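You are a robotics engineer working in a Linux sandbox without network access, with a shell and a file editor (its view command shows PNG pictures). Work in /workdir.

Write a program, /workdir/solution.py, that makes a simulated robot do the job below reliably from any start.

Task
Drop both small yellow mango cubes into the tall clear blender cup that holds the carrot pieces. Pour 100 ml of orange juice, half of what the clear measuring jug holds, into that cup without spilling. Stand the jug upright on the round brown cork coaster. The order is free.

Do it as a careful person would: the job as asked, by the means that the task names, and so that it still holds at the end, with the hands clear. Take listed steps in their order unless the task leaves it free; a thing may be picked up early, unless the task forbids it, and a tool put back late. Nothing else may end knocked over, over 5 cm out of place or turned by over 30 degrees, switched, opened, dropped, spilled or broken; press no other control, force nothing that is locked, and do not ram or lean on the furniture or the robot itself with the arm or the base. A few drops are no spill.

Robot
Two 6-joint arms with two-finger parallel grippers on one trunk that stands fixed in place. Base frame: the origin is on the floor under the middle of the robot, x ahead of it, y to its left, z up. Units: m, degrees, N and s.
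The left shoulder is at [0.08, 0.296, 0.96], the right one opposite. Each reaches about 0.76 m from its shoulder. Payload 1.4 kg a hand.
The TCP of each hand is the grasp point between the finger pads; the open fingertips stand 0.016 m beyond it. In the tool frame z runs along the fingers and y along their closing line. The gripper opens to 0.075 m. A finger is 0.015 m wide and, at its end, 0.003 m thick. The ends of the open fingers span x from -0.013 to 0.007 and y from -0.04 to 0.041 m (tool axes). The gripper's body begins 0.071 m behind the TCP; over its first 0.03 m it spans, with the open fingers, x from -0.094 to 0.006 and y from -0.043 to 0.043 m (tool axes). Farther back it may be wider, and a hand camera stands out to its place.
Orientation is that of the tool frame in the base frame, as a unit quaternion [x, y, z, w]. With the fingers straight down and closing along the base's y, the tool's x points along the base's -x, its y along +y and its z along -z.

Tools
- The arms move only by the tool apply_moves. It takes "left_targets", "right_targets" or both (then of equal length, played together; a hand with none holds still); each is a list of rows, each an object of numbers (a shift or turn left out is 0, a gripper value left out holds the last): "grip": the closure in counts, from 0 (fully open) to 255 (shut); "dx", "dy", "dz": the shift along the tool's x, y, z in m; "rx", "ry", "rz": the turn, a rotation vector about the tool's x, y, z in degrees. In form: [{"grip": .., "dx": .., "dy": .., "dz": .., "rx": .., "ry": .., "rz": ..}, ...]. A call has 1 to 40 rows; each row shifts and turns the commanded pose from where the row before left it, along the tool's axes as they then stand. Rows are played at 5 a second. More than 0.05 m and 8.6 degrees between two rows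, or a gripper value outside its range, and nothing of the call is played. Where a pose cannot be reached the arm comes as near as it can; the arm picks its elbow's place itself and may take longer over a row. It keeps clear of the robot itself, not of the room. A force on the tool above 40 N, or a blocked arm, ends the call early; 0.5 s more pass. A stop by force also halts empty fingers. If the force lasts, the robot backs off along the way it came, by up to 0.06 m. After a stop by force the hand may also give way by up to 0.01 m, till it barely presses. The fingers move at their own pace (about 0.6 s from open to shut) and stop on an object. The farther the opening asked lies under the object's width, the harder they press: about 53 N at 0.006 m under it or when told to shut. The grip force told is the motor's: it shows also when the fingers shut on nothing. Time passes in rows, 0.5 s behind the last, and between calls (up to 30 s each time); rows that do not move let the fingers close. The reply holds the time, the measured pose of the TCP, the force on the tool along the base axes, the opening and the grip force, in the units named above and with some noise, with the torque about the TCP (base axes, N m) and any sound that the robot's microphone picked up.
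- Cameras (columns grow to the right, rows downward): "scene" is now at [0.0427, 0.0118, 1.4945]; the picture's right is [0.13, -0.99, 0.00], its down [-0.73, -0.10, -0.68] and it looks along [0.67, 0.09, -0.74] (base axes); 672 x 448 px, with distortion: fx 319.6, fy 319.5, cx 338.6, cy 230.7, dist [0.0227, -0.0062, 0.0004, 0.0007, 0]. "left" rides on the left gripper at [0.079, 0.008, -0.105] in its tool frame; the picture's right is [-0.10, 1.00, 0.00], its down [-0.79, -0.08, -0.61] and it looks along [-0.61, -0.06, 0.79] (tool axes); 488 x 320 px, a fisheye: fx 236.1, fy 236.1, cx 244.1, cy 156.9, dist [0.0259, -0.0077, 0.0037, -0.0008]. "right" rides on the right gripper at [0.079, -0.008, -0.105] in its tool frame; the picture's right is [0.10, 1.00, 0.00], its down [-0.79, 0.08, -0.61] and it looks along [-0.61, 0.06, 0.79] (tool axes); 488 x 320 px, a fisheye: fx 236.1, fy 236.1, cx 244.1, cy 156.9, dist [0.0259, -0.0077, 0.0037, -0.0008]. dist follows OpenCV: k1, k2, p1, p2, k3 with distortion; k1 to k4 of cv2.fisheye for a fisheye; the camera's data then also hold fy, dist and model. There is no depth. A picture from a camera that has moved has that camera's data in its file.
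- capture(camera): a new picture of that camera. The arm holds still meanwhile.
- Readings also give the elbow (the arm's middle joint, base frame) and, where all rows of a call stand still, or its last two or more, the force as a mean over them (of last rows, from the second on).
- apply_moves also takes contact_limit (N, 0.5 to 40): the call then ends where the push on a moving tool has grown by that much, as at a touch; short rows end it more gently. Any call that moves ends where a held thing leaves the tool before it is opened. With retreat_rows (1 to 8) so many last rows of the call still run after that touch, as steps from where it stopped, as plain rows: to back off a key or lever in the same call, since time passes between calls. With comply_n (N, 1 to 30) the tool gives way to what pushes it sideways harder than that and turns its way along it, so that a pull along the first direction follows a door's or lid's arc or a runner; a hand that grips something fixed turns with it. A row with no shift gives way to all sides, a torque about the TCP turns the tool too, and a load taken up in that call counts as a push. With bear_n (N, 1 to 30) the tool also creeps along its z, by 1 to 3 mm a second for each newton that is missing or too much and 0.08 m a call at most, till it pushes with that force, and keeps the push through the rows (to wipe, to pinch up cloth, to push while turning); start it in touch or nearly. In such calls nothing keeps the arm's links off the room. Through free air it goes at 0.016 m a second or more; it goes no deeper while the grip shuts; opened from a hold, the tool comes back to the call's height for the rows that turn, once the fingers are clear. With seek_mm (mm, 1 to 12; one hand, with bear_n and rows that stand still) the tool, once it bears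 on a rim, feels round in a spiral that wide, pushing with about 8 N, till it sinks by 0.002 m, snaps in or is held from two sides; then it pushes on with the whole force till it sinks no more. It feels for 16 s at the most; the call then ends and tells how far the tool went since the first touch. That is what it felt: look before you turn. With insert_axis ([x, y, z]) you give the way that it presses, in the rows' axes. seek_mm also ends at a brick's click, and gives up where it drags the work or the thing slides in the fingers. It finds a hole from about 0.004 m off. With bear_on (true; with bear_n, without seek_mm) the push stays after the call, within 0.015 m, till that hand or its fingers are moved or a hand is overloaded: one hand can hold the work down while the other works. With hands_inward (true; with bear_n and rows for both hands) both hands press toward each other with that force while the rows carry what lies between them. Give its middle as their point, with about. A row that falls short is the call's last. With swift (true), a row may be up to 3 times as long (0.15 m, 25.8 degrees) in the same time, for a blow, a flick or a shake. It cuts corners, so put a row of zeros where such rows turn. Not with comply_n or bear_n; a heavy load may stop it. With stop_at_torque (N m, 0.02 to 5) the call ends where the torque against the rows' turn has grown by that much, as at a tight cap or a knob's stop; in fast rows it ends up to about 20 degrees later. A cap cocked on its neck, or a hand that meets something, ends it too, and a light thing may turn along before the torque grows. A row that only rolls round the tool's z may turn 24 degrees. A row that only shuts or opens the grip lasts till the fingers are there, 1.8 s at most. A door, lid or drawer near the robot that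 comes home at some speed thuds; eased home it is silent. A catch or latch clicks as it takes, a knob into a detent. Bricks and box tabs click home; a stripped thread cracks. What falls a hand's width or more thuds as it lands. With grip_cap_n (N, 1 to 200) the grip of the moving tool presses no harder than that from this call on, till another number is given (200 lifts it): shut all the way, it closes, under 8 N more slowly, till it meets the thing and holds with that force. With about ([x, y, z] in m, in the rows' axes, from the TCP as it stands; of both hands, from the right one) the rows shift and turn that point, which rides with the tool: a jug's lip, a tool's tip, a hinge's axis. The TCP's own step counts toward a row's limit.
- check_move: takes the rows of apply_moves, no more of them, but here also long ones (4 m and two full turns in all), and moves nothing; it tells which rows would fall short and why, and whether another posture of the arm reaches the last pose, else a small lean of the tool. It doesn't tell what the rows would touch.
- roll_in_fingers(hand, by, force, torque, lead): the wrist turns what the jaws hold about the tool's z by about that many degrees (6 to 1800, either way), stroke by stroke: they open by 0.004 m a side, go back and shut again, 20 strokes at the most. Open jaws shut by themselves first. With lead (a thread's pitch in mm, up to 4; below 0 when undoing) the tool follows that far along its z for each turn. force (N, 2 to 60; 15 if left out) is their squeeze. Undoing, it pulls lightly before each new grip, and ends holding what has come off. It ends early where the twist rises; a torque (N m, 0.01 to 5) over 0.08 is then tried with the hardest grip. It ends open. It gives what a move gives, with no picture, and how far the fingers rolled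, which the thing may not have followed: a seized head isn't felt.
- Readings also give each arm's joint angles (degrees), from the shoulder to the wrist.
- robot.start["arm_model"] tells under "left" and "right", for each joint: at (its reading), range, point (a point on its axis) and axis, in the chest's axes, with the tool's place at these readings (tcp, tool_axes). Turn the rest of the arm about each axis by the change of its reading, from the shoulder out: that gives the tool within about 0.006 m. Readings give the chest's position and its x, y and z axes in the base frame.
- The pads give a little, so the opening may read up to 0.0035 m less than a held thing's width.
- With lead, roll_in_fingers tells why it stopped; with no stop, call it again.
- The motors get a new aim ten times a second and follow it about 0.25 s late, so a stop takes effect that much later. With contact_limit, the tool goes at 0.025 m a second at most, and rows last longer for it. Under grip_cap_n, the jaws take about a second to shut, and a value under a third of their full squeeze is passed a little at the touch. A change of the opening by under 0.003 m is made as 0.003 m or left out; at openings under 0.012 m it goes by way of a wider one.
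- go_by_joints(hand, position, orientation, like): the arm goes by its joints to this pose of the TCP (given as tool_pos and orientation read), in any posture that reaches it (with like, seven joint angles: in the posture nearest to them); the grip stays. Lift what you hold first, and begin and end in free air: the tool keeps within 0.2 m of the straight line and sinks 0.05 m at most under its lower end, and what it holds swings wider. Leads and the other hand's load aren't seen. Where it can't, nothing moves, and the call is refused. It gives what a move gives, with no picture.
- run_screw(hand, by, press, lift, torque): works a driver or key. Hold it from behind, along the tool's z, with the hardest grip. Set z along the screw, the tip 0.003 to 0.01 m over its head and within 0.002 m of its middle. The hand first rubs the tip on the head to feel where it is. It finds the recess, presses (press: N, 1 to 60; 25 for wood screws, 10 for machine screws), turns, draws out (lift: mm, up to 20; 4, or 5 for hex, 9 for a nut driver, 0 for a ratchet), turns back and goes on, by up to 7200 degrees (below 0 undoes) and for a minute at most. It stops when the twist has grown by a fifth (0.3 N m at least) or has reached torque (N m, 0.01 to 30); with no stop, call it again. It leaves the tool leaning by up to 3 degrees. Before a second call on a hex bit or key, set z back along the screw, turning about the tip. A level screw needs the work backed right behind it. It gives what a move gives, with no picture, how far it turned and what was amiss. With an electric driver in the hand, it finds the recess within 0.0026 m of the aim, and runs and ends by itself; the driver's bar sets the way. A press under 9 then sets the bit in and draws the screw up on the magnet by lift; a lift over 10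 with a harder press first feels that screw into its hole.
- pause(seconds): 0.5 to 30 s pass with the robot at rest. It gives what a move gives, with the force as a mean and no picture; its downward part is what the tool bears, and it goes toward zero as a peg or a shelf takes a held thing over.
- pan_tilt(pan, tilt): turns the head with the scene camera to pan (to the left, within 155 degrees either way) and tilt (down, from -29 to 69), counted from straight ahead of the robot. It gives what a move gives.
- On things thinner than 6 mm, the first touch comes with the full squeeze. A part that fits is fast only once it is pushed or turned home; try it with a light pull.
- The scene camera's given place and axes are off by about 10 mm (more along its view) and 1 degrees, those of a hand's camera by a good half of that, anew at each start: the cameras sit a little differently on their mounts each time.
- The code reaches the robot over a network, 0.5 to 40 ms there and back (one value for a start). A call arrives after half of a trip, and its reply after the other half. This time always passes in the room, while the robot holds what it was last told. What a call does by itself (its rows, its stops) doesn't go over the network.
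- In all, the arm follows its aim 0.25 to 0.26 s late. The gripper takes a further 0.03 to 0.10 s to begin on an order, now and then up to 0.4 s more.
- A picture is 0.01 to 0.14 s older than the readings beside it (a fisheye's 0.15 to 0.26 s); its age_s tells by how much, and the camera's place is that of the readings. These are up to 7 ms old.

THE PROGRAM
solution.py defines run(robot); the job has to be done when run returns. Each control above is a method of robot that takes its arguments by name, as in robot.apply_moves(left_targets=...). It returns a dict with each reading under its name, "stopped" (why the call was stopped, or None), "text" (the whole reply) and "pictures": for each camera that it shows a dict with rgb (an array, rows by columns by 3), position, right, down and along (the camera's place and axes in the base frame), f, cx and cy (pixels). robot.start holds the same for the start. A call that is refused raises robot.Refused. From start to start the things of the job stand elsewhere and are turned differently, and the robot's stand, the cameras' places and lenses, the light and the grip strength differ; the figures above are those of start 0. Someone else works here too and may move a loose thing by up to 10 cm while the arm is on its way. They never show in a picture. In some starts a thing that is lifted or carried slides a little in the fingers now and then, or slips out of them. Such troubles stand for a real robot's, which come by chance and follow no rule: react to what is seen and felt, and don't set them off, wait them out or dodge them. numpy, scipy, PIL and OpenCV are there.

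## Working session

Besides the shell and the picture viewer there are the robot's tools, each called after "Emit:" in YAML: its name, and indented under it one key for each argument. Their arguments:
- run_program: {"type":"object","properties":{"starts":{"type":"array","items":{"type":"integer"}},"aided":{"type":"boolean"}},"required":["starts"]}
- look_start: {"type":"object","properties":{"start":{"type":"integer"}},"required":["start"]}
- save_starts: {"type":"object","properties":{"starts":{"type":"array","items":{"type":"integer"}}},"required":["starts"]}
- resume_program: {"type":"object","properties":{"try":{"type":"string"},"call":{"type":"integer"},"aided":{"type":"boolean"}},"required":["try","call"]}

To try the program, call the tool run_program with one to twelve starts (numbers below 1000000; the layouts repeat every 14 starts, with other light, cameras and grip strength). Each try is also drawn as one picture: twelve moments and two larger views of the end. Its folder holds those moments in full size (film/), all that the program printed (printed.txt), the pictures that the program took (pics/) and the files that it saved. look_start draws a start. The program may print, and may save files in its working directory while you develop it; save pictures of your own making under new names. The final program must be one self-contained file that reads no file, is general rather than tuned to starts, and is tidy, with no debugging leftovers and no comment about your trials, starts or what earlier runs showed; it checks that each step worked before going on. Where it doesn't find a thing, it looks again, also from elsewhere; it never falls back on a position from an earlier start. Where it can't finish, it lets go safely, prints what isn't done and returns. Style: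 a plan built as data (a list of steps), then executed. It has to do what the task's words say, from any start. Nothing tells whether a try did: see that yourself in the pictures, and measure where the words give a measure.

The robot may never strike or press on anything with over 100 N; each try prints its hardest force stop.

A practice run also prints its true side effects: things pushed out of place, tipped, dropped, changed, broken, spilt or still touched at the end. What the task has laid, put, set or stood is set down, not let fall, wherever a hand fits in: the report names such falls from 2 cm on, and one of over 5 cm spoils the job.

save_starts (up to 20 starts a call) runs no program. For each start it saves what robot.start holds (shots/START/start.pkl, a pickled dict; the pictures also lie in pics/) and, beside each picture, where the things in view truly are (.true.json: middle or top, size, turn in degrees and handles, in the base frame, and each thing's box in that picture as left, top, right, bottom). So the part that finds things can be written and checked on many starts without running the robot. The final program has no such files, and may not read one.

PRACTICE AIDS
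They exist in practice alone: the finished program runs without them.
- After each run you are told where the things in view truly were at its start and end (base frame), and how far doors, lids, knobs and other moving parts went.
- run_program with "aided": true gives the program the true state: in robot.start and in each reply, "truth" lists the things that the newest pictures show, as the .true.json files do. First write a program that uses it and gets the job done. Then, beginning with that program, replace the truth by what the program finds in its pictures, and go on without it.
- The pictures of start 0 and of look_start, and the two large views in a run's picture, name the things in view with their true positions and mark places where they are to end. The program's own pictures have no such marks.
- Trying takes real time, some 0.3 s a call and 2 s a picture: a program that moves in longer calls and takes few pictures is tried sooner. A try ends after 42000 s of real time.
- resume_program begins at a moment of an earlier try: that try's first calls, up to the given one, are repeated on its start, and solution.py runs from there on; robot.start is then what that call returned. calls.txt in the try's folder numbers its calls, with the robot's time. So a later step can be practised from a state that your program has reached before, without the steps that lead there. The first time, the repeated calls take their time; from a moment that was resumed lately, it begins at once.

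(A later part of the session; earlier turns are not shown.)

View /workdir/pics/m0.png

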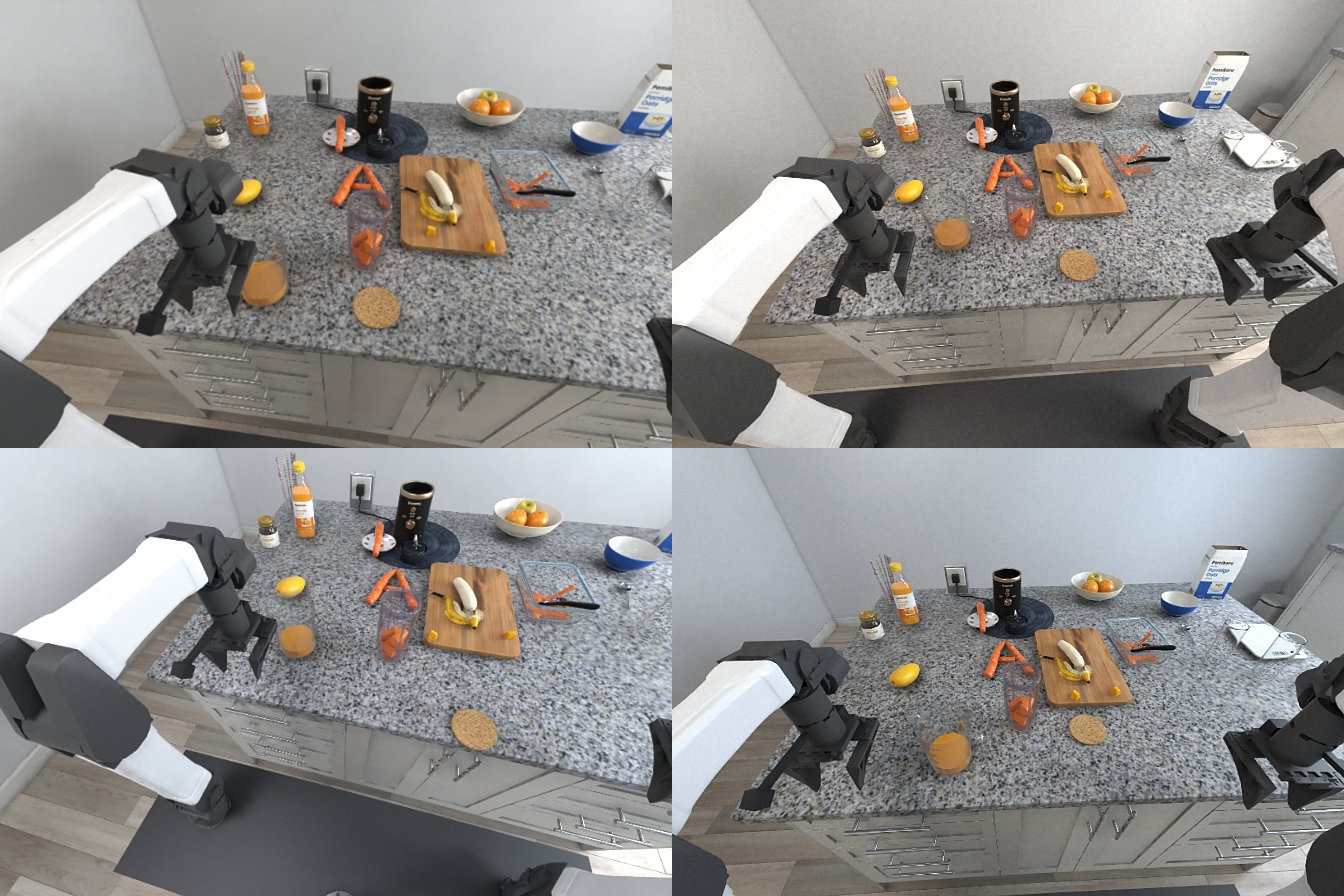

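View /workdir/pics/m1.png

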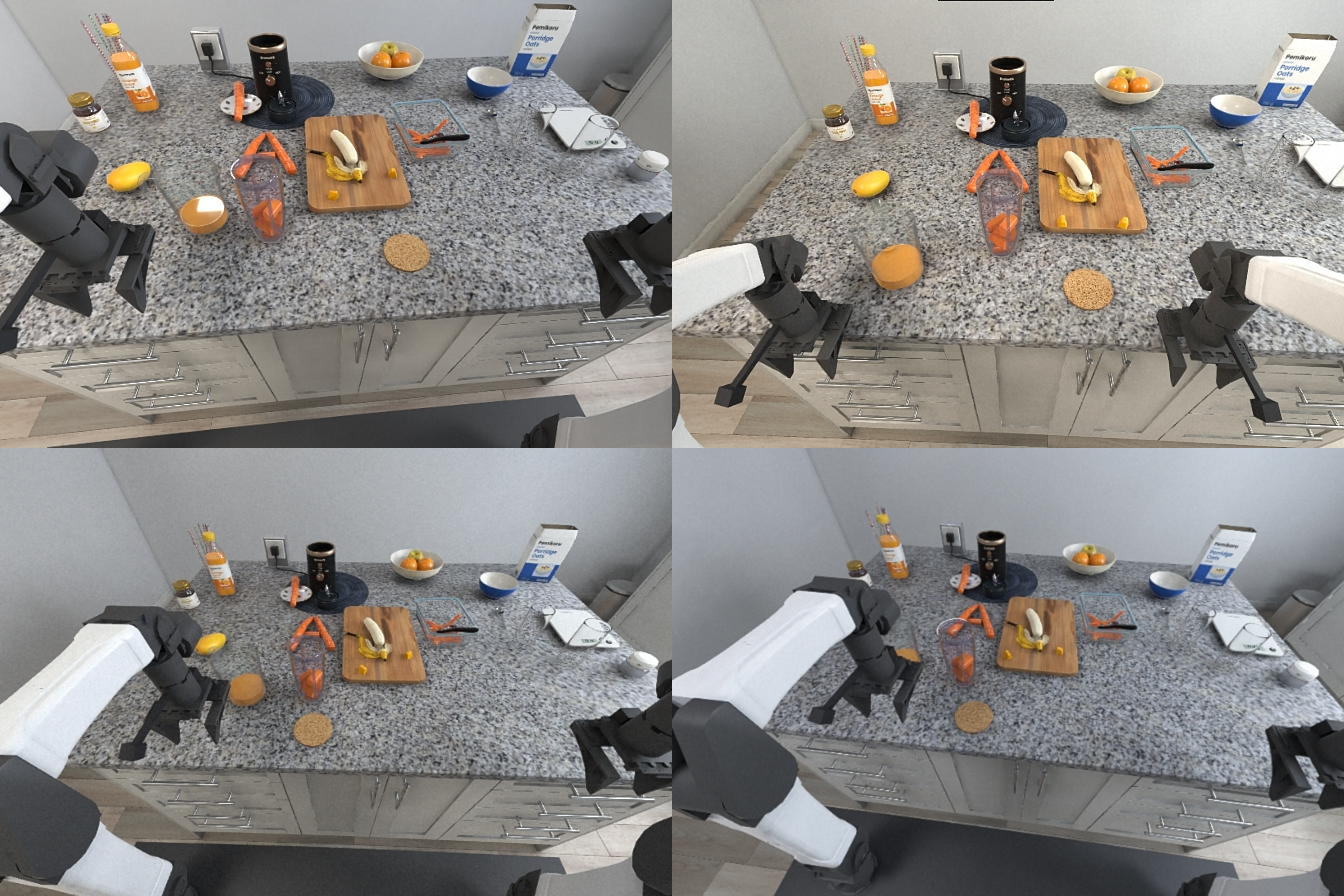

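View /workdir/pics/m2.png

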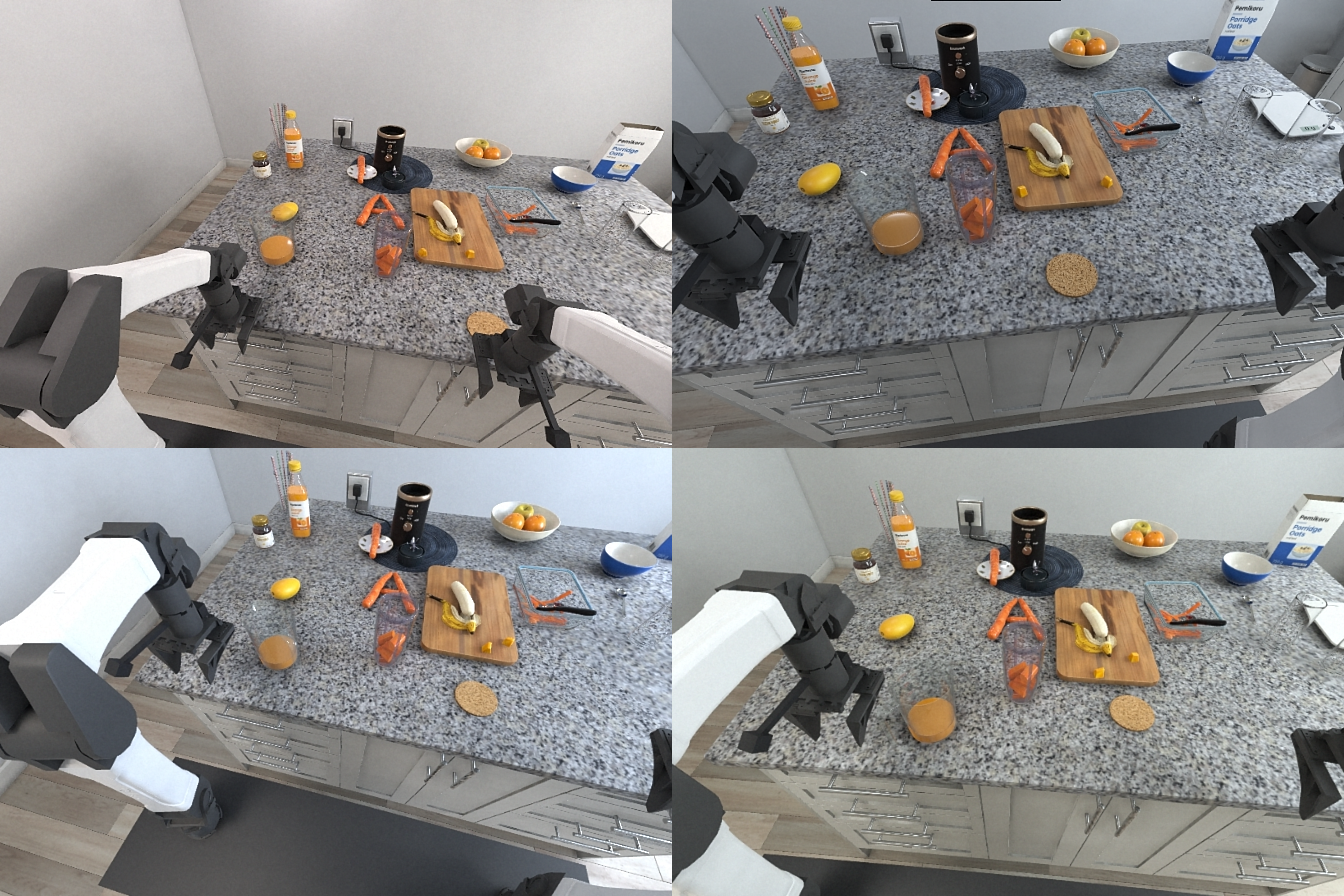

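```bash
mkdir -p /workdir/dev; cd /workdir; cat > dev/common.py <<'E'
import json,pickle,numpy as np,cv2
from PIL import Image
def start(s): return pickle.load(open(f'/workdir/shots/{s}/start.pkl','rb'))
def truth(s,cam='scene'): return json.load(open(f'/workdir/shots/{s}/pics/000_{cam}.true.json'))['things']
def thing(t,n): return [o for o in t if o['name']==n]
def project(p,X):
    X=np.atleast_2d(np.asarray(X,float))-np.array(p['position'])
    x,y,z=X@np.array(p['right']),X@np.array(p['down']),X@np.array(p['along'])
    d=p['dist']
    if p['model']=='fisheye':
        r=np.hypot(x,y);th=np.arctan2(r,z);t2=th*th
        td=th*(1+t2*(d[0]+t2*(d[1]+t2*(d[2]+t2*d[3]))))
        s=td/np.maximum(r,1e-9);u,v=x*s,y*s
    else:
        x=x/z;y=y/z;r2=x*x+y*y;k=1+r2*(d[0]+r2*(d[1]+r2*d[4]))
        u=x*k+2*d[2]*x*y+d[3]*(r2+2*x*x);v=y*k+d[2]*(r2+2*y*y)+2*d[3]*x*y
    return np.stack([p['f']*u+p['cx'],p['fy']*v+p['cy']],-1)
def tile(ims,n):
    h=max(i.shape[0] for i in ims);w=max(i.shape[1] for i in ims)
    out=np.zeros((h*((len(ims)+n-1)//n),w*n,3),np.uint8)
    for k,i in enumerate(ims):
        if i.ndim==2:i=np.dstack([i]*3)
        out[k//n*h:k//n*h+i.shape[0],k%n*w:k%n*w+i.shape[1]]=i
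    return out
def save(a,n): Image.fromarray(np.asarray(a,np.uint8)).save('/workdir/pics/'+n+'.png')
E
cd dev; python3 -c "
from common import *
ims=[]
for s in [3,4,5,9,11,13,17,18]:
    d=start(s);p=d['pictures']['scene'];j=thing(truth(s),'measuring jug')[0]
    c=project(p,j['centre'])[0].astype(int)
    im=cv2.resize(p['rgb'][c[1]-60:c[1]+60,c[0]-60:c[0]+60],None,fx=3,fy=3,interpolation=cv2.INTER_CUBIC)
    h=(project(p,j['handles'][0])[0]-c+60.5)*3
    cv2.circle(im,tuple(h.astype(int)),2,(255,0,0),-1)
    ims.append(im)
save(tile(ims,4),'z')
"
```

```text
(no output)
```

View /workdir/pics/z.png

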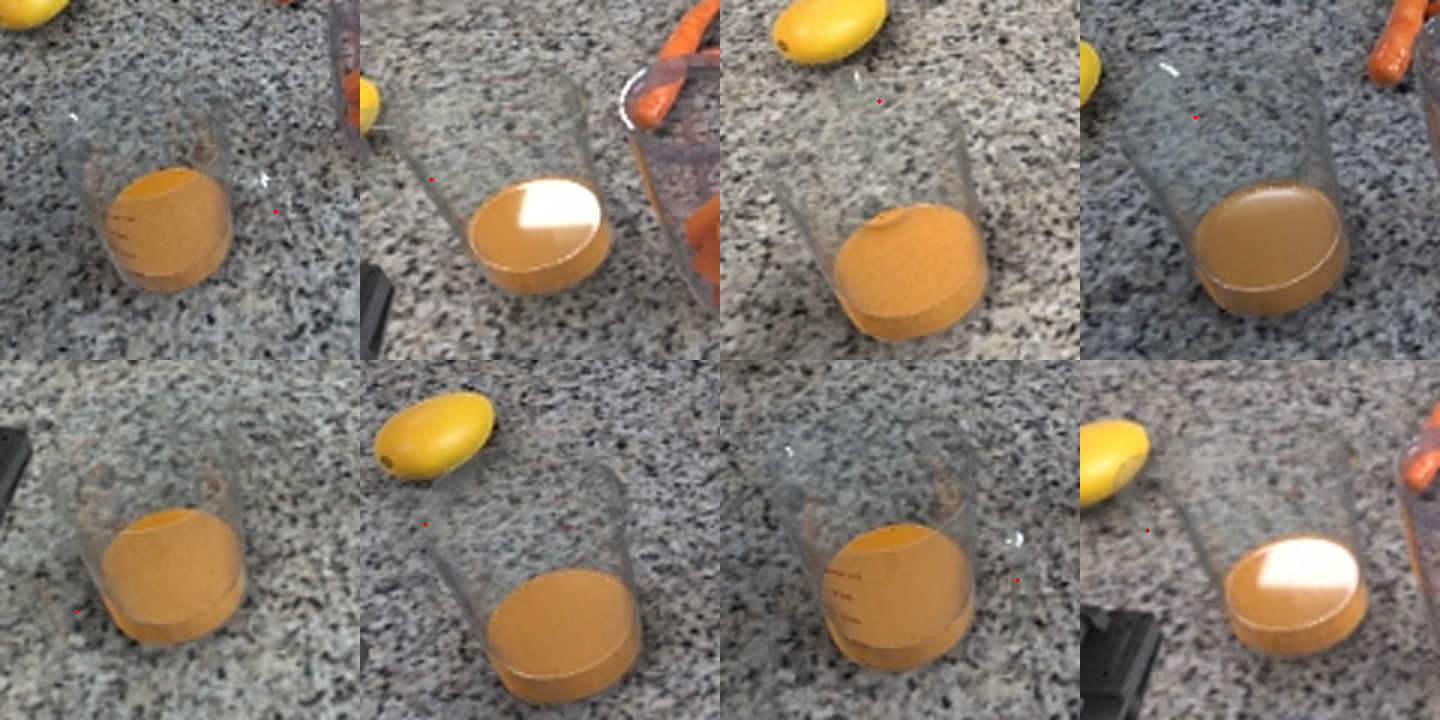

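```bash
cd /workdir; cat > dev/base.py <<'E'
import pickle, time
import cv2
import numpy as np
from scipy.spatial.transform import Rotation as Rot

UP = np.array([0., 0., 1.])

def rot(v):
    return cv2.Rodrigues(np.asarray(v, float))[0]

def rotvec(R):
    return Rot.from_matrix(R).as_rotvec()

def pose(R, p):
    T = np.eye(4); T[:3, :3] = R; T[:3, 3] = p
    return T

def aim(heading, pitch, roll=0.):
    """fingers toward heading, pitch below level, rolled about themselves"""
    down = np.diag([-1., 1., -1.])
    return rot(UP*np.radians(heading)) @ rot([0, np.radians(pitch-90), 0]) @ down @ rot(UP*np.radians(roll))

class Chain:
    def __init__(s, start, side):
        m = start['arm_model'][side]
        use = [0, 1, 3, 4, 5, 6]
        s.use = use
        c = np.array(start['chest position'])
        s.at = np.radians(m['at'])[use]
        s.axis = np.array(m['axis'])[use]; s.axis /= np.linalg.norm(s.axis, axis=1)[:, None]
        s.point = np.array(m['point'])[use] + c
        s.lo, s.hi = np.radians(m['range'])[use].T
        s.T0 = pose(Rot.from_matrix(np.array(m['tool_axes']).T).as_matrix(), np.array(m['tcp']) + c)
    def fk(s, q, full=False):
        R = np.eye(3); t = np.zeros(3); A = []; P = []
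        for a, p, d in zip(s.axis, s.point, q - s.at):
            A.append(R @ a); P.append(R @ p + t)
            R = R @ rot(a*d); t = P[-1] - R @ p
        T = pose(R, t) @ s.T0
        return (T, np.array(A), np.array(P)) if full else T
    def ik(s, T, q=None, margin=4):
        lo, hi = s.lo + np.radians(margin), s.hi - np.radians(margin)
        if q is None:
            d = T[:3, 3] - .17*T[:3, 2] - s.point[0]
            q = np.array([np.arctan2(d[1], d[0])*s.axis[0, 2], .2, 1.5, .3, 1.57, 0])
        q = q.copy()
        for _ in range(40):
            F, A, P = s.fk(q, True)
            e = np.r_[T[:3, 3]-F[:3, 3], .2*cv2.Rodrigues(T[:3, :3] @ F[:3, :3].T)[0].ravel()]
            if np.linalg.norm(e) < 2e-4: break
            J = np.vstack([np.cross(A, F[:3, 3]-P).T, .2*A.T])
            dq = np.linalg.solve(J.T@J + 1e-4*np.eye(6), J.T@e)
            q = np.clip(q + dq*min(1, .5/np.abs(dq).max()), lo, hi)
        return q, np.linalg.norm(e)

class Rig:
    def __init__(s, robot):
        s.robot = robot; s.r = robot.start; s.log = []
        s.cmd = {h: s.read(h) for h in ('left', 'right')}
        s.keep('start', s.r)
    def keep(s, tag, r):
        s.log.append(dict(r, tag=tag, cmd={k: v.copy() for k, v in s.cmd.items()}))
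    def dump(s):
        pickle.dump(s.log, open('log.pkl', 'wb'))
    def read(s, h):
        return pose(Rot.from_quat(s.r[h+'_orientation']).as_matrix(), s.r[h+'_tool_pos'])
    def rows(s, A, B, step=.03, turn=6.):
        w = rotvec(A[:3, :3].T @ B[:3, :3]); d = B[:3, 3]-A[:3, 3]
        n = max(1, int(np.ceil(max(np.linalg.norm(d)/step, np.degrees(np.linalg.norm(w))/turn))))
        out = []
        for i in range(n):
            v = (A[:3, :3] @ rot(w*i/n)).T @ d/n
            out.append(dict(zip(('dx', 'dy', 'dz', 'rx', 'ry', 'rz'), map(float, np.r_[v, np.degrees(w)/n]))))
        return out
    def move(s, h, Ts, step=.03, turn=6., tag='', **kw):
        if not isinstance(Ts, list): Ts = [Ts]
        rows = []; A = s.cmd[h]
        for T in Ts:
            rows += s.rows(A, T, step, turn); A = T
        for i in range(0, len(rows), 40):
            s.r = s.robot.apply_moves(**{h+'_targets': rows[i:i+40]}, **kw)
            if s.r['stopped']: break
        s.cmd[h] = A
        M = s.read(h)
        print(tag, h, 't', s.r['clock'], 'err mm', np.round((M[:3, 3]-A[:3, 3])*1e3, 1), 'deg', np.round(np.degrees(rotvec(M[:3, :3]@A[:3, :3].T)), 1), 'F', s.r[h+'_force'], s.r[h+'_joint angles'], s.r[h+'_opening'], s.r['stopped'], list(s.r.get('pictures') or []))
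        s.keep(tag, s.r)
    def grip(s, h, g, **kw):
        s.r = s.robot.apply_moves(**{h+'_targets': [{'grip': g}]}, **kw)
        print('grip', g, s.r[h+'_opening'], s.r[h+'_finger_force'], s.r['stopped'])
        s.keep('grip', s.r)
    def snap(s, cam, tag=''):
        r = s.robot.capture(camera=cam)
        s.keep(tag or cam, r)
        return r

def things(r, name):
    t = r['truth']
    if isinstance(t, dict): t = t.get('things', t)
    return [o for o in t if o['name'] == name]

def cam_in_tool(start, h):
    p = start['pictures'][h]
    T = pose(Rot.from_quat(start[h+'_orientation']).as_matrix(), start[h+'_tool_pos'])
    C = pose(Rot.from_matrix(np.array([p['right'], p['down'], p['along']]).T).as_matrix(), p['position'])
    return np.linalg.inv(T) @ C
E
cat > dev/e1.py <<'E'
def run(robot):
    g = Rig(robot)
    try:
        print(robot.start['truth'])
        j = things(robot.start, 'measuring jug')[0]
        c = np.array(j['centre']); hd = np.array(j['handles'][0]); u = (hd-c)[:2]; u /= np.linalg.norm(u)
        ax = c[:2] - .02*u
        g.move('left', pose(aim(0, 90), [.28, .3, 1.15]), tag='up')
        print(g.r['text'], g.r.keys())
        for i in range(2): g.move('left', g.cmd['left'], tag='still')
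        r = g.snap('left'); print(r['text'], r.keys())
        hdg = np.degrees(np.arctan2(ax[1]-.3, ax[0]-.06)); f = np.array([np.cos(np.radians(hdg)), np.sin(np.radians(hdg))])
        for back, z, pitch in [(.08, 1.12, 80), (.1, 1.05, 80), (.12, 1.0, 65), (.12, .96, 55), (.09, .96, 50)]:
            g.move('left', pose(aim(hdg, pitch), np.r_[ax-back*f, z]), tag='look')
            g.snap('left'); 
        g.snap('scene')
        print(robot.check_move(left_targets=[{'dz': .5}]))
        print(robot.pan_tilt(pan=15, tilt=50)['text'])
    finally:
        g.dump()
E
cat dev/base.py dev/e1.py > solution.py
```

```text
(no output)
```

Emit:
run_program:
  starts: [2,10]
  aided: true

```text
start 2: the program ran to its end; ended at 10 s after 17 calls; force stops 1, the hardest at 46 N; side effects: jug is still touched; picture: runs/002_start2/film.png
truly, at the start (base frame, m): mango piece middle [0.603, -0.109, 0.933], turned 162.0 degrees; blender cup middle [0.53, -0.001, 0.995], turned -90.0 degrees; mango piece middle [0.652, -0.312, 0.932], turned 12.0 degrees; measuring jug middle [0.511, 0.273, 0.972], turned 75.0 degrees; coaster middle [0.355, -0.218, 0.903], turned 92.0 degrees; top island utensil unit drawer middle [0.552, 0.33, 0.78], slid to 0.0 (shut 0.0, open 0.475); carrot piece middle [0.521, 0.004, 0.938], turned -39.0 degrees; carrot piece middle [0.548, 0.01, 0.964], turned 22.0 degrees; carrot piece middle [0.523, -0.007, 0.961], turned -5.0 degrees; carrot piece middle [0.523, -0.014, 0.985], turned 64.0 degrees; carrot piece middle [0.522, -0.001, 0.915], turned 5.0 degrees; carrot piece middle [0.544, 0.003, 0.914], turned 5.0 degrees; carrot piece middle [0.542, -0.016, 0.941], turned 12.0 degrees; mango middle [0.729, 0.352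, 0.926], turned -21.0 degrees
truly, at the end (base frame, m): mango piece middle [0.603, -0.109, 0.933], turned 162.0 degrees; blender cup middle [0.53, -0.001, 0.995], turned -90.0 degrees; mango piece middle [0.652, -0.312, 0.932], turned 12.0 degrees; measuring jug middle [0.565, 0.264, 0.972], turned 77.0 degrees; coaster middle [0.355, -0.218, 0.903], turned 92.0 degrees; top island utensil unit drawer middle [0.552, 0.33, 0.78], slid to 0.0 (shut 0.0, open 0.475); mango middle [0.729, 0.352, 0.926], turned -21.0 degrees; carrot piece middle [0.521, 0.004, 0.938], turned -39.0 degrees; carrot piece middle [0.548, 0.01, 0.964], turned 22.0 degrees; carrot piece middle [0.544, 0.003, 0.914], turned 5.0 degrees; carrot piece middle [0.522, -0.001, 0.915], turned 5.0 degrees; carrot piece middle [0.523, -0.007, 0.961], turned -5.0 degrees; carrot piece middle [0.542, -0.016, 0.941], turned 12.0 degrees; carrot piece middle [0.523, -0.014, 0.985], turned 64.0 degrees; second island utensil unit drawer middle [0.552, 0.33, 0.636], slid to 0.0 (shut 0.0, open 0.475); carrot middle [0.819, 0.066, 0.914], turned 164.0 degrees
truly, parts that move: top island utensil unit drawer slides from 0 (shut) to 475 (open) mm: 0 at the start, 0 to 0 on the way, 0 at the end; second island utensil unit drawer slides from 0 (shut) to 475 (open) mm: 0 at the start, 0 to 0 on the way, 0 at the end
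06]}, {'name': 'top island utensil unit drawer', 'centre': [0.552, 0.33, 0.78], 'handles': [[0.307, 0.33, 0.797]], 'moves': 'slides', 'axis': [-1.0, 0.0, 0.0], 'now': 0.0, 'shut_open': [0.0, 0.475]}, {'name': 'mango', 'centre': [0.729, 0.352, 0.926], 'size': [0.119, 0.07, 0.057], 'yaw': -21.0, 'tilt': 15, 'foot_top_z': [0.881, 0.971]}, {'name': 'carrot piece', 'centre': [0.521, 0.004, 0.938], 'size': [0.025, 0.026, 0.046], 'yaw': -39.0, 'tilt': 94, 'foot_top_z': [0.923, 0.954]}, {'name': 'carrot piece', 'centre': [0.548, 0.01, 0.964], 'size': [0.025, 0.024, 0.048], 'yaw': 22.0, 'tilt': 58, 'foot_top_z': [0.939, 0.989]}, {'name': 'carrot piece', 'centre': [0.544, 0.003, 0.914], 'size': [0.021, 0.02, 0.034], 'yaw': 5.0, 'tilt': 90, 'foot_top_z': [0.902, 0.926]}, {'name': 'carrot piece', 'centre': [0.522, -0.001, 0.915], 'size': [0.023, 0.022, 0.038], 'yaw': 5.0, 'tilt': 90, 'foot_top_z': [0.902, 0.928]}, {'name': 'carrot piece', 'centre': [0.523, -0.007, 0.961], 'size': [0.025, 0.026, 0.048], 'yaw': -5.0, 'tilt': 110, 'foot_top_z': [0.94, 0.982]}, {'name': 'carrot piece', 'centre': [0.542, -0.016, 0.941], 'size': [0.024, 0.025, 0.042], 'yaw': 12.0, 'tilt': 20, 'foot_top_z': [0.916, 0.966]}, {'name': 'carrot piece', 'centre': [0.523, -0.014, 0.985], 'size': [0.025, 0.024, 0.048], 'yaw': 64.0, 'tilt': 92, 'foot_top_z': [0.971, 0.999]}, {'name': 'second island utensil unit drawer', 'centre': [0.552, 0.33, 0.636], 'handles': [[0.307, 0.33, 0.653]], 'moves': 'slides', 'axis': [-1.0, 0.0, 0.0], 'now': 0.0, 'shut_open': [0.0, 0.475]}, {'name': 'carrot', 'centre': [0.819, 0.066, 0.914], 'size': [0.208, 0.035, 0.028], 'yaw': 164.0, 'tilt': 1, 'foot_top_z': [0.899, 0.928]}], 'pictures': {}}
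clock: 9.5
left_tool_pos: [0.4985, 0.2578, 0.9271]
left_orientation: [0.051, 0.907, -0.015, 0.418]
left_force: [-6.1, 0.1, 4.3]
left_wrist_torque: [-0.02, -0.45, 0.01]
left_opening: 0.075
left_finger_force: 0.1
left_joint angles: [5.7, 8.0, 0.0, 120.3, 2.2, 90.4, -0.8]
left_elbow: [0.1159, 0.2938, 1.2211]
right_tool_pos: [0.2374, -0.4621, 1.0341]
right_orientation: [0.003, 1.0, -0.002, 0.001]
right_force: [-0.4, -0.2, -1.3]
right_wrist_torque: [0.05, -0.01, 0.02]
right_opening: 0.075
right_finger_force: 0.1
right_joint angles: [-36.2, 1.4, 0.0, 90.8, 87.6, 90.1, -35.9]
right_elbow: [0.0811, -0.316, 1.224]
chest position: [-0.0001, 0.0002, 0.9599]
chest axes: [[1.0, 0.0, 0.0002], [0.0, 1.0, 0.0], [-0.0002, 0.0, 1.0]]
head pan, tilt: [15.1, 50.0]
stops so far: 1, the hardest at 46 N

start 10: the program ran to its end; ended at 9 s after 17 calls; force stops 1, the hardest at 40 N; side effects: jug is still touched; picture: runs/002_start10/film.png
truly, at the start (base frame, m): mango piece middle [0.609, -0.257, 0.933], turned 88.0 degrees; blender cup middle [0.53, -0.001, 0.995], turned -90.0 degrees; mango piece middle [0.648, -0.314, 0.932], turned -28.0 degrees; measuring jug middle [0.463, 0.274, 0.972], turned -126.0 degrees; coaster middle [0.46, -0.232, 0.903], turned 105.0 degrees; top island utensil unit drawer middle [0.552, 0.33, 0.78], slid to 0.0 (shut 0.0, open 0.475); mango middle [0.729, 0.352, 0.926], turned -21.0 degrees
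truly, at the end (base frame, m): mango piece middle [0.609, -0.257, 0.933], turned 88.0 degrees; blender cup middle [0.53, -0.001, 0.995], turned -90.0 degrees; mango piece middle [0.648, -0.314, 0.932], turned -28.0 degrees; measuring jug middle [0.499, 0.256, 0.972], turned -134.0 degrees; coaster middle [0.46, -0.232, 0.903], turned 105.0 degrees; top island utensil unit drawer middle [0.552, 0.33, 0.78], slid to 0.0 (shut 0.0, open 0.475); mango middle [0.729, 0.352, 0.926], turned -21.0 degrees; second island utensil unit drawer middle [0.552, 0.33, 0.636], slid to 0.0 (shut 0.0, open 0.475); carrot piece middle [0.521, 0.004, 0.938], turned -39.0 degrees; carrot piece middle [0.548, 0.01, 0.964], turned 22.0 degrees; carrot piece middle [0.522, -0.001, 0.915], turned 5.0 degrees; carrot piece middle [0.544, 0.003, 0.914], turned 5.0 degrees; carrot piece middle [0.523, -0.007, 0.961], turned -5.0 degrees; carrot piece middle [0.523, -0.014, 0.985], turned 64.0 degrees; carrot piece middle [0.542, -0.016, 0.941], turned 12.0 degrees
truly, parts that move: top island utensil unit drawer slides from 0 (shut) to 475 (open) mm: 0 at the start, 0 to 0 on the way, 0 at the end; second island utensil unit drawer slides from 0 (shut) to 475 (open) mm: 0 at the start, 0 to 0 on the way, 0 at the end
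0.198, 0.98]]}, {'name': 'coaster', 'centre': [0.46, -0.232, 0.903], 'size': [0.1, 0.1, 0.006], 'yaw': 105.0, 'tilt': 0, 'foot_top_z': [0.9, 0.906]}, {'name': 'top island utensil unit drawer', 'centre': [0.552, 0.33, 0.78], 'handles': [[0.307, 0.33, 0.797]], 'moves': 'slides', 'axis': [-1.0, 0.0, 0.0], 'now': 0.0, 'shut_open': [0.0, 0.475]}, {'name': 'mango', 'centre': [0.729, 0.352, 0.926], 'size': [0.119, 0.07, 0.057], 'yaw': -21.0, 'tilt': 15, 'foot_top_z': [0.881, 0.971]}, {'name': 'second island utensil unit drawer', 'centre': [0.552, 0.33, 0.636], 'handles': [[0.307, 0.33, 0.653]], 'moves': 'slides', 'axis': [-1.0, 0.0, 0.0], 'now': 0.0, 'shut_open': [0.0, 0.475]}, {'name': 'carrot piece', 'centre': [0.521, 0.004, 0.938], 'size': [0.025, 0.026, 0.046], 'yaw': -39.0, 'tilt': 94, 'foot_top_z': [0.923, 0.954]}, {'name': 'carrot piece', 'centre': [0.548, 0.01, 0.964], 'size': [0.025, 0.024, 0.048], 'yaw': 22.0, 'tilt': 58, 'foot_top_z': [0.939, 0.989]}, {'name': 'carrot piece', 'centre': [0.522, -0.001, 0.915], 'size': [0.023, 0.022, 0.038], 'yaw': 5.0, 'tilt': 90, 'foot_top_z': [0.902, 0.928]}, {'name': 'carrot piece', 'centre': [0.544, 0.003, 0.914], 'size': [0.021, 0.02, 0.034], 'yaw': 5.0, 'tilt': 90, 'foot_top_z': [0.902, 0.926]}, {'name': 'carrot piece', 'centre': [0.523, -0.007, 0.961], 'size': [0.025, 0.026, 0.048], 'yaw': -5.0, 'tilt': 110, 'foot_top_z': [0.94, 0.982]}, {'name': 'carrot piece', 'centre': [0.523, -0.014, 0.985], 'size': [0.025, 0.024, 0.048], 'yaw': 64.0, 'tilt': 92, 'foot_top_z': [0.971, 0.999]}, {'name': 'carrot piece', 'centre': [0.542, -0.016, 0.941], 'size': [0.024, 0.025, 0.042], 'yaw': 12.0, 'tilt': 20, 'foot_top_z': [0.916, 0.966]}], 'pictures': {}}
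clock: 8.6
left_tool_pos: [0.4315, 0.3764, 0.9389]
left_orientation: [0.007, 0.947, 0.004, 0.322]
left_force: [-0.9, 0.8, 1.5]
left_wrist_torque: [-0.14, -0.01, -0.05]
left_opening: 0.0748
left_finger_force: 0.2
left_joint angles: [-13.8, 1.4, 0.0, 117.8, 24.0, 81.9, -11.9]
left_elbow: [0.0861, 0.306, 1.2241]
right_tool_pos: [0.2363, -0.4624, 1.0343]
right_orientation: [0.002, 1.0, -0.003, -0.001]
right_force: [-1.3, -0.1, -0.2]
right_wrist_torque: [0.05, 0.0, 0.03]
right_opening: 0.075
right_finger_force: 0.1
right_joint angles: [-36.2, 1.4, 0.0, 90.8, 87.7, 90.3, -36.0]
right_elbow: [0.0809, -0.3161, 1.2239]
chest position: [0.0001, 0.0001, 0.96]
chest axes: [[1.0, 0.0, 0.0], [0.0, 1.0, 0.0], [0.0, 0.0, 1.0]]
head pan, tilt: [15.0, 50.0]
stops so far: 1, the hardest at 40 N
```

```bash
cd /workdir; ls runs/002_start2 runs/002_start2/pics; cut -c1-330 runs/002_start2/printed.txt | grep -v "^left_\|^right_\|^chest\|^head\|^clock"; cat runs/002_start2/calls.txt | cut -c1-150 | head -8; cd dev; python3 -c "
from common import *
ims=[]
for s in (2,10):
    L=pickle.load(open(f'../runs/002_start{s}/log.pkl','rb'))
    ims+=[r['pictures']['left']['rgb'][::-1,::-1] for r in L if r['tag']=='left']
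save(tile(ims,3),'z')
"
```

```text
runs/002_start2:
calls.txt
film
film.png
log.pkl
pics
printed.txt
solution.py

runs/002_start2/pics:
000_left.json
000_left.png
000_right.json
000_right.png
000_scene.json
000_scene.png
004_left.json
004_left.png
006_left.json
006_left.png
009_left.json
009_left.png
011_left.json
011_left.png
013_left.json
013_left.png
015_left.json
015_left.png
016_scene.json
016_scene.png
[{'name': 'mango piece', 'centre': [0.603, -0.109, 0.933], 'size': [0.024, 0.022, 0.024], 'yaw': 162.0, 'tilt': 0, 'foot_top_z': [0.921, 0.945]}, {'name': 'blender cup', 'centre': [0.53, -0.001, 0.995], 'size': [0.091, 0.088, 0.19], 'yaw': -90.0, 'tilt': 0, 'foot_top_z': [0.9, 1.09]}, {'name': 'mango piece', 'centre': [0.652, -0
up left t 0.8 err mm [  25.5   -0.5 -116.7] deg [ 0.5 -0.1 -0.6] F [0.2, 0.8, 0.6] [0.4, 4.8, 0.0, 87.4, 87.7, 90.4, -0.2] 0.075 None []
left hand out of reach, approached as far as the arm can: row 1 (row 1: joint 4 at its end (1 is at the shoulder); short by 0.03 m and 0.0 degrees)
left joints allow a turn about the tool's z of: [120.0, -120.0]
still left t 1.5 err mm [  25.5   -0.5 -116.7] deg [ 0.5 -0.1 -0.6] F [0.5, -0.2, -0.9] [0.4, 4.8, 0.0, 87.4, 87.7, 90.4, -0.2] 0.075 None []
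still left t 2.2 err mm [  25.5   -0.5 -116.7] deg [ 0.5 -0.1 -0.6] F [0.2, 0.2, -0.2] [0.4, 4.8, 0.0, 87.4, 87.7, 90.4, -0.2] 0.075 None []
taken dict_keys(['stopped', 'text', 'taken', 'truth', 'pictures'])
look left t 4.0 err mm [  16.9   -0.6 -109.7] deg [ 0.4  0.4 -0.2] F [-5.6, 1.8, 0.5] [6.0, 28.1, 0.0, 61.5, 80.9, 90.3, -0.2] 0.075 None []
look left t 5.2 err mm [ 38.   -2.2 -69.1] deg [-0.2 -8.1 -0.4] F [-5.5, -0.1, 17.2] [5.9, 18.2, 0.0, 82.7, 61.1, 90.5, -0.6] 0.075 None []
look left t 6.5 err mm [ 66.9  -3.  -54.9] deg [ 0.2 -5.1 -0.3] F [-0.9, -0.4, 0.5] [5.6, 9.8, 0.0, 104.2, 36.0, 90.4, -0.9] 0.075 stopped in row 3 (left hand): the force on the tool passed its limit at 46 N (the readings are from after the stop); the commanded pose is now the measured one []
look left t 7.5 err mm [ 90.9  -5.9 -31.5] deg [ -0.3 -10.8  -0.1] F [0.5, -0.1, 5.8] [5.7, 5.3, 0.0, 120.7, 8.3, 90.3, -0.8] 0.075 None []
look left t 8.3 err mm [ 82.   -5.1 -32.9] deg [-0.1 -9.5 -0.1] F [-6.8, 1.7, 5.5] [5.7, 8.0, 0.0, 120.3, 2.2, 90.4, -0.8] 0.075 None []
{'stopped': None, 'text': 'left hand would fall short: row 1 (row 1: the arm is stretched; short by 0.16 m and 0.0 degrees; no clear posture reaches the last pose from here)', 'left hand would fall short': 'row 1 (row 1: the arm is stretched; short by 0.16 m and 0.0 degrees; no clear posture reaches the last pose from here)', 't
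stops so far: 1, the hardest at 46 N
1 0.8 s apply_moves
2 1.5 s apply_moves
3 2.2 s apply_moves
4 2.3 s capture
5 4.0 s apply_moves
6 4.1 s capture
7 5.2 s apply_moves
8 5.3 s capture
```

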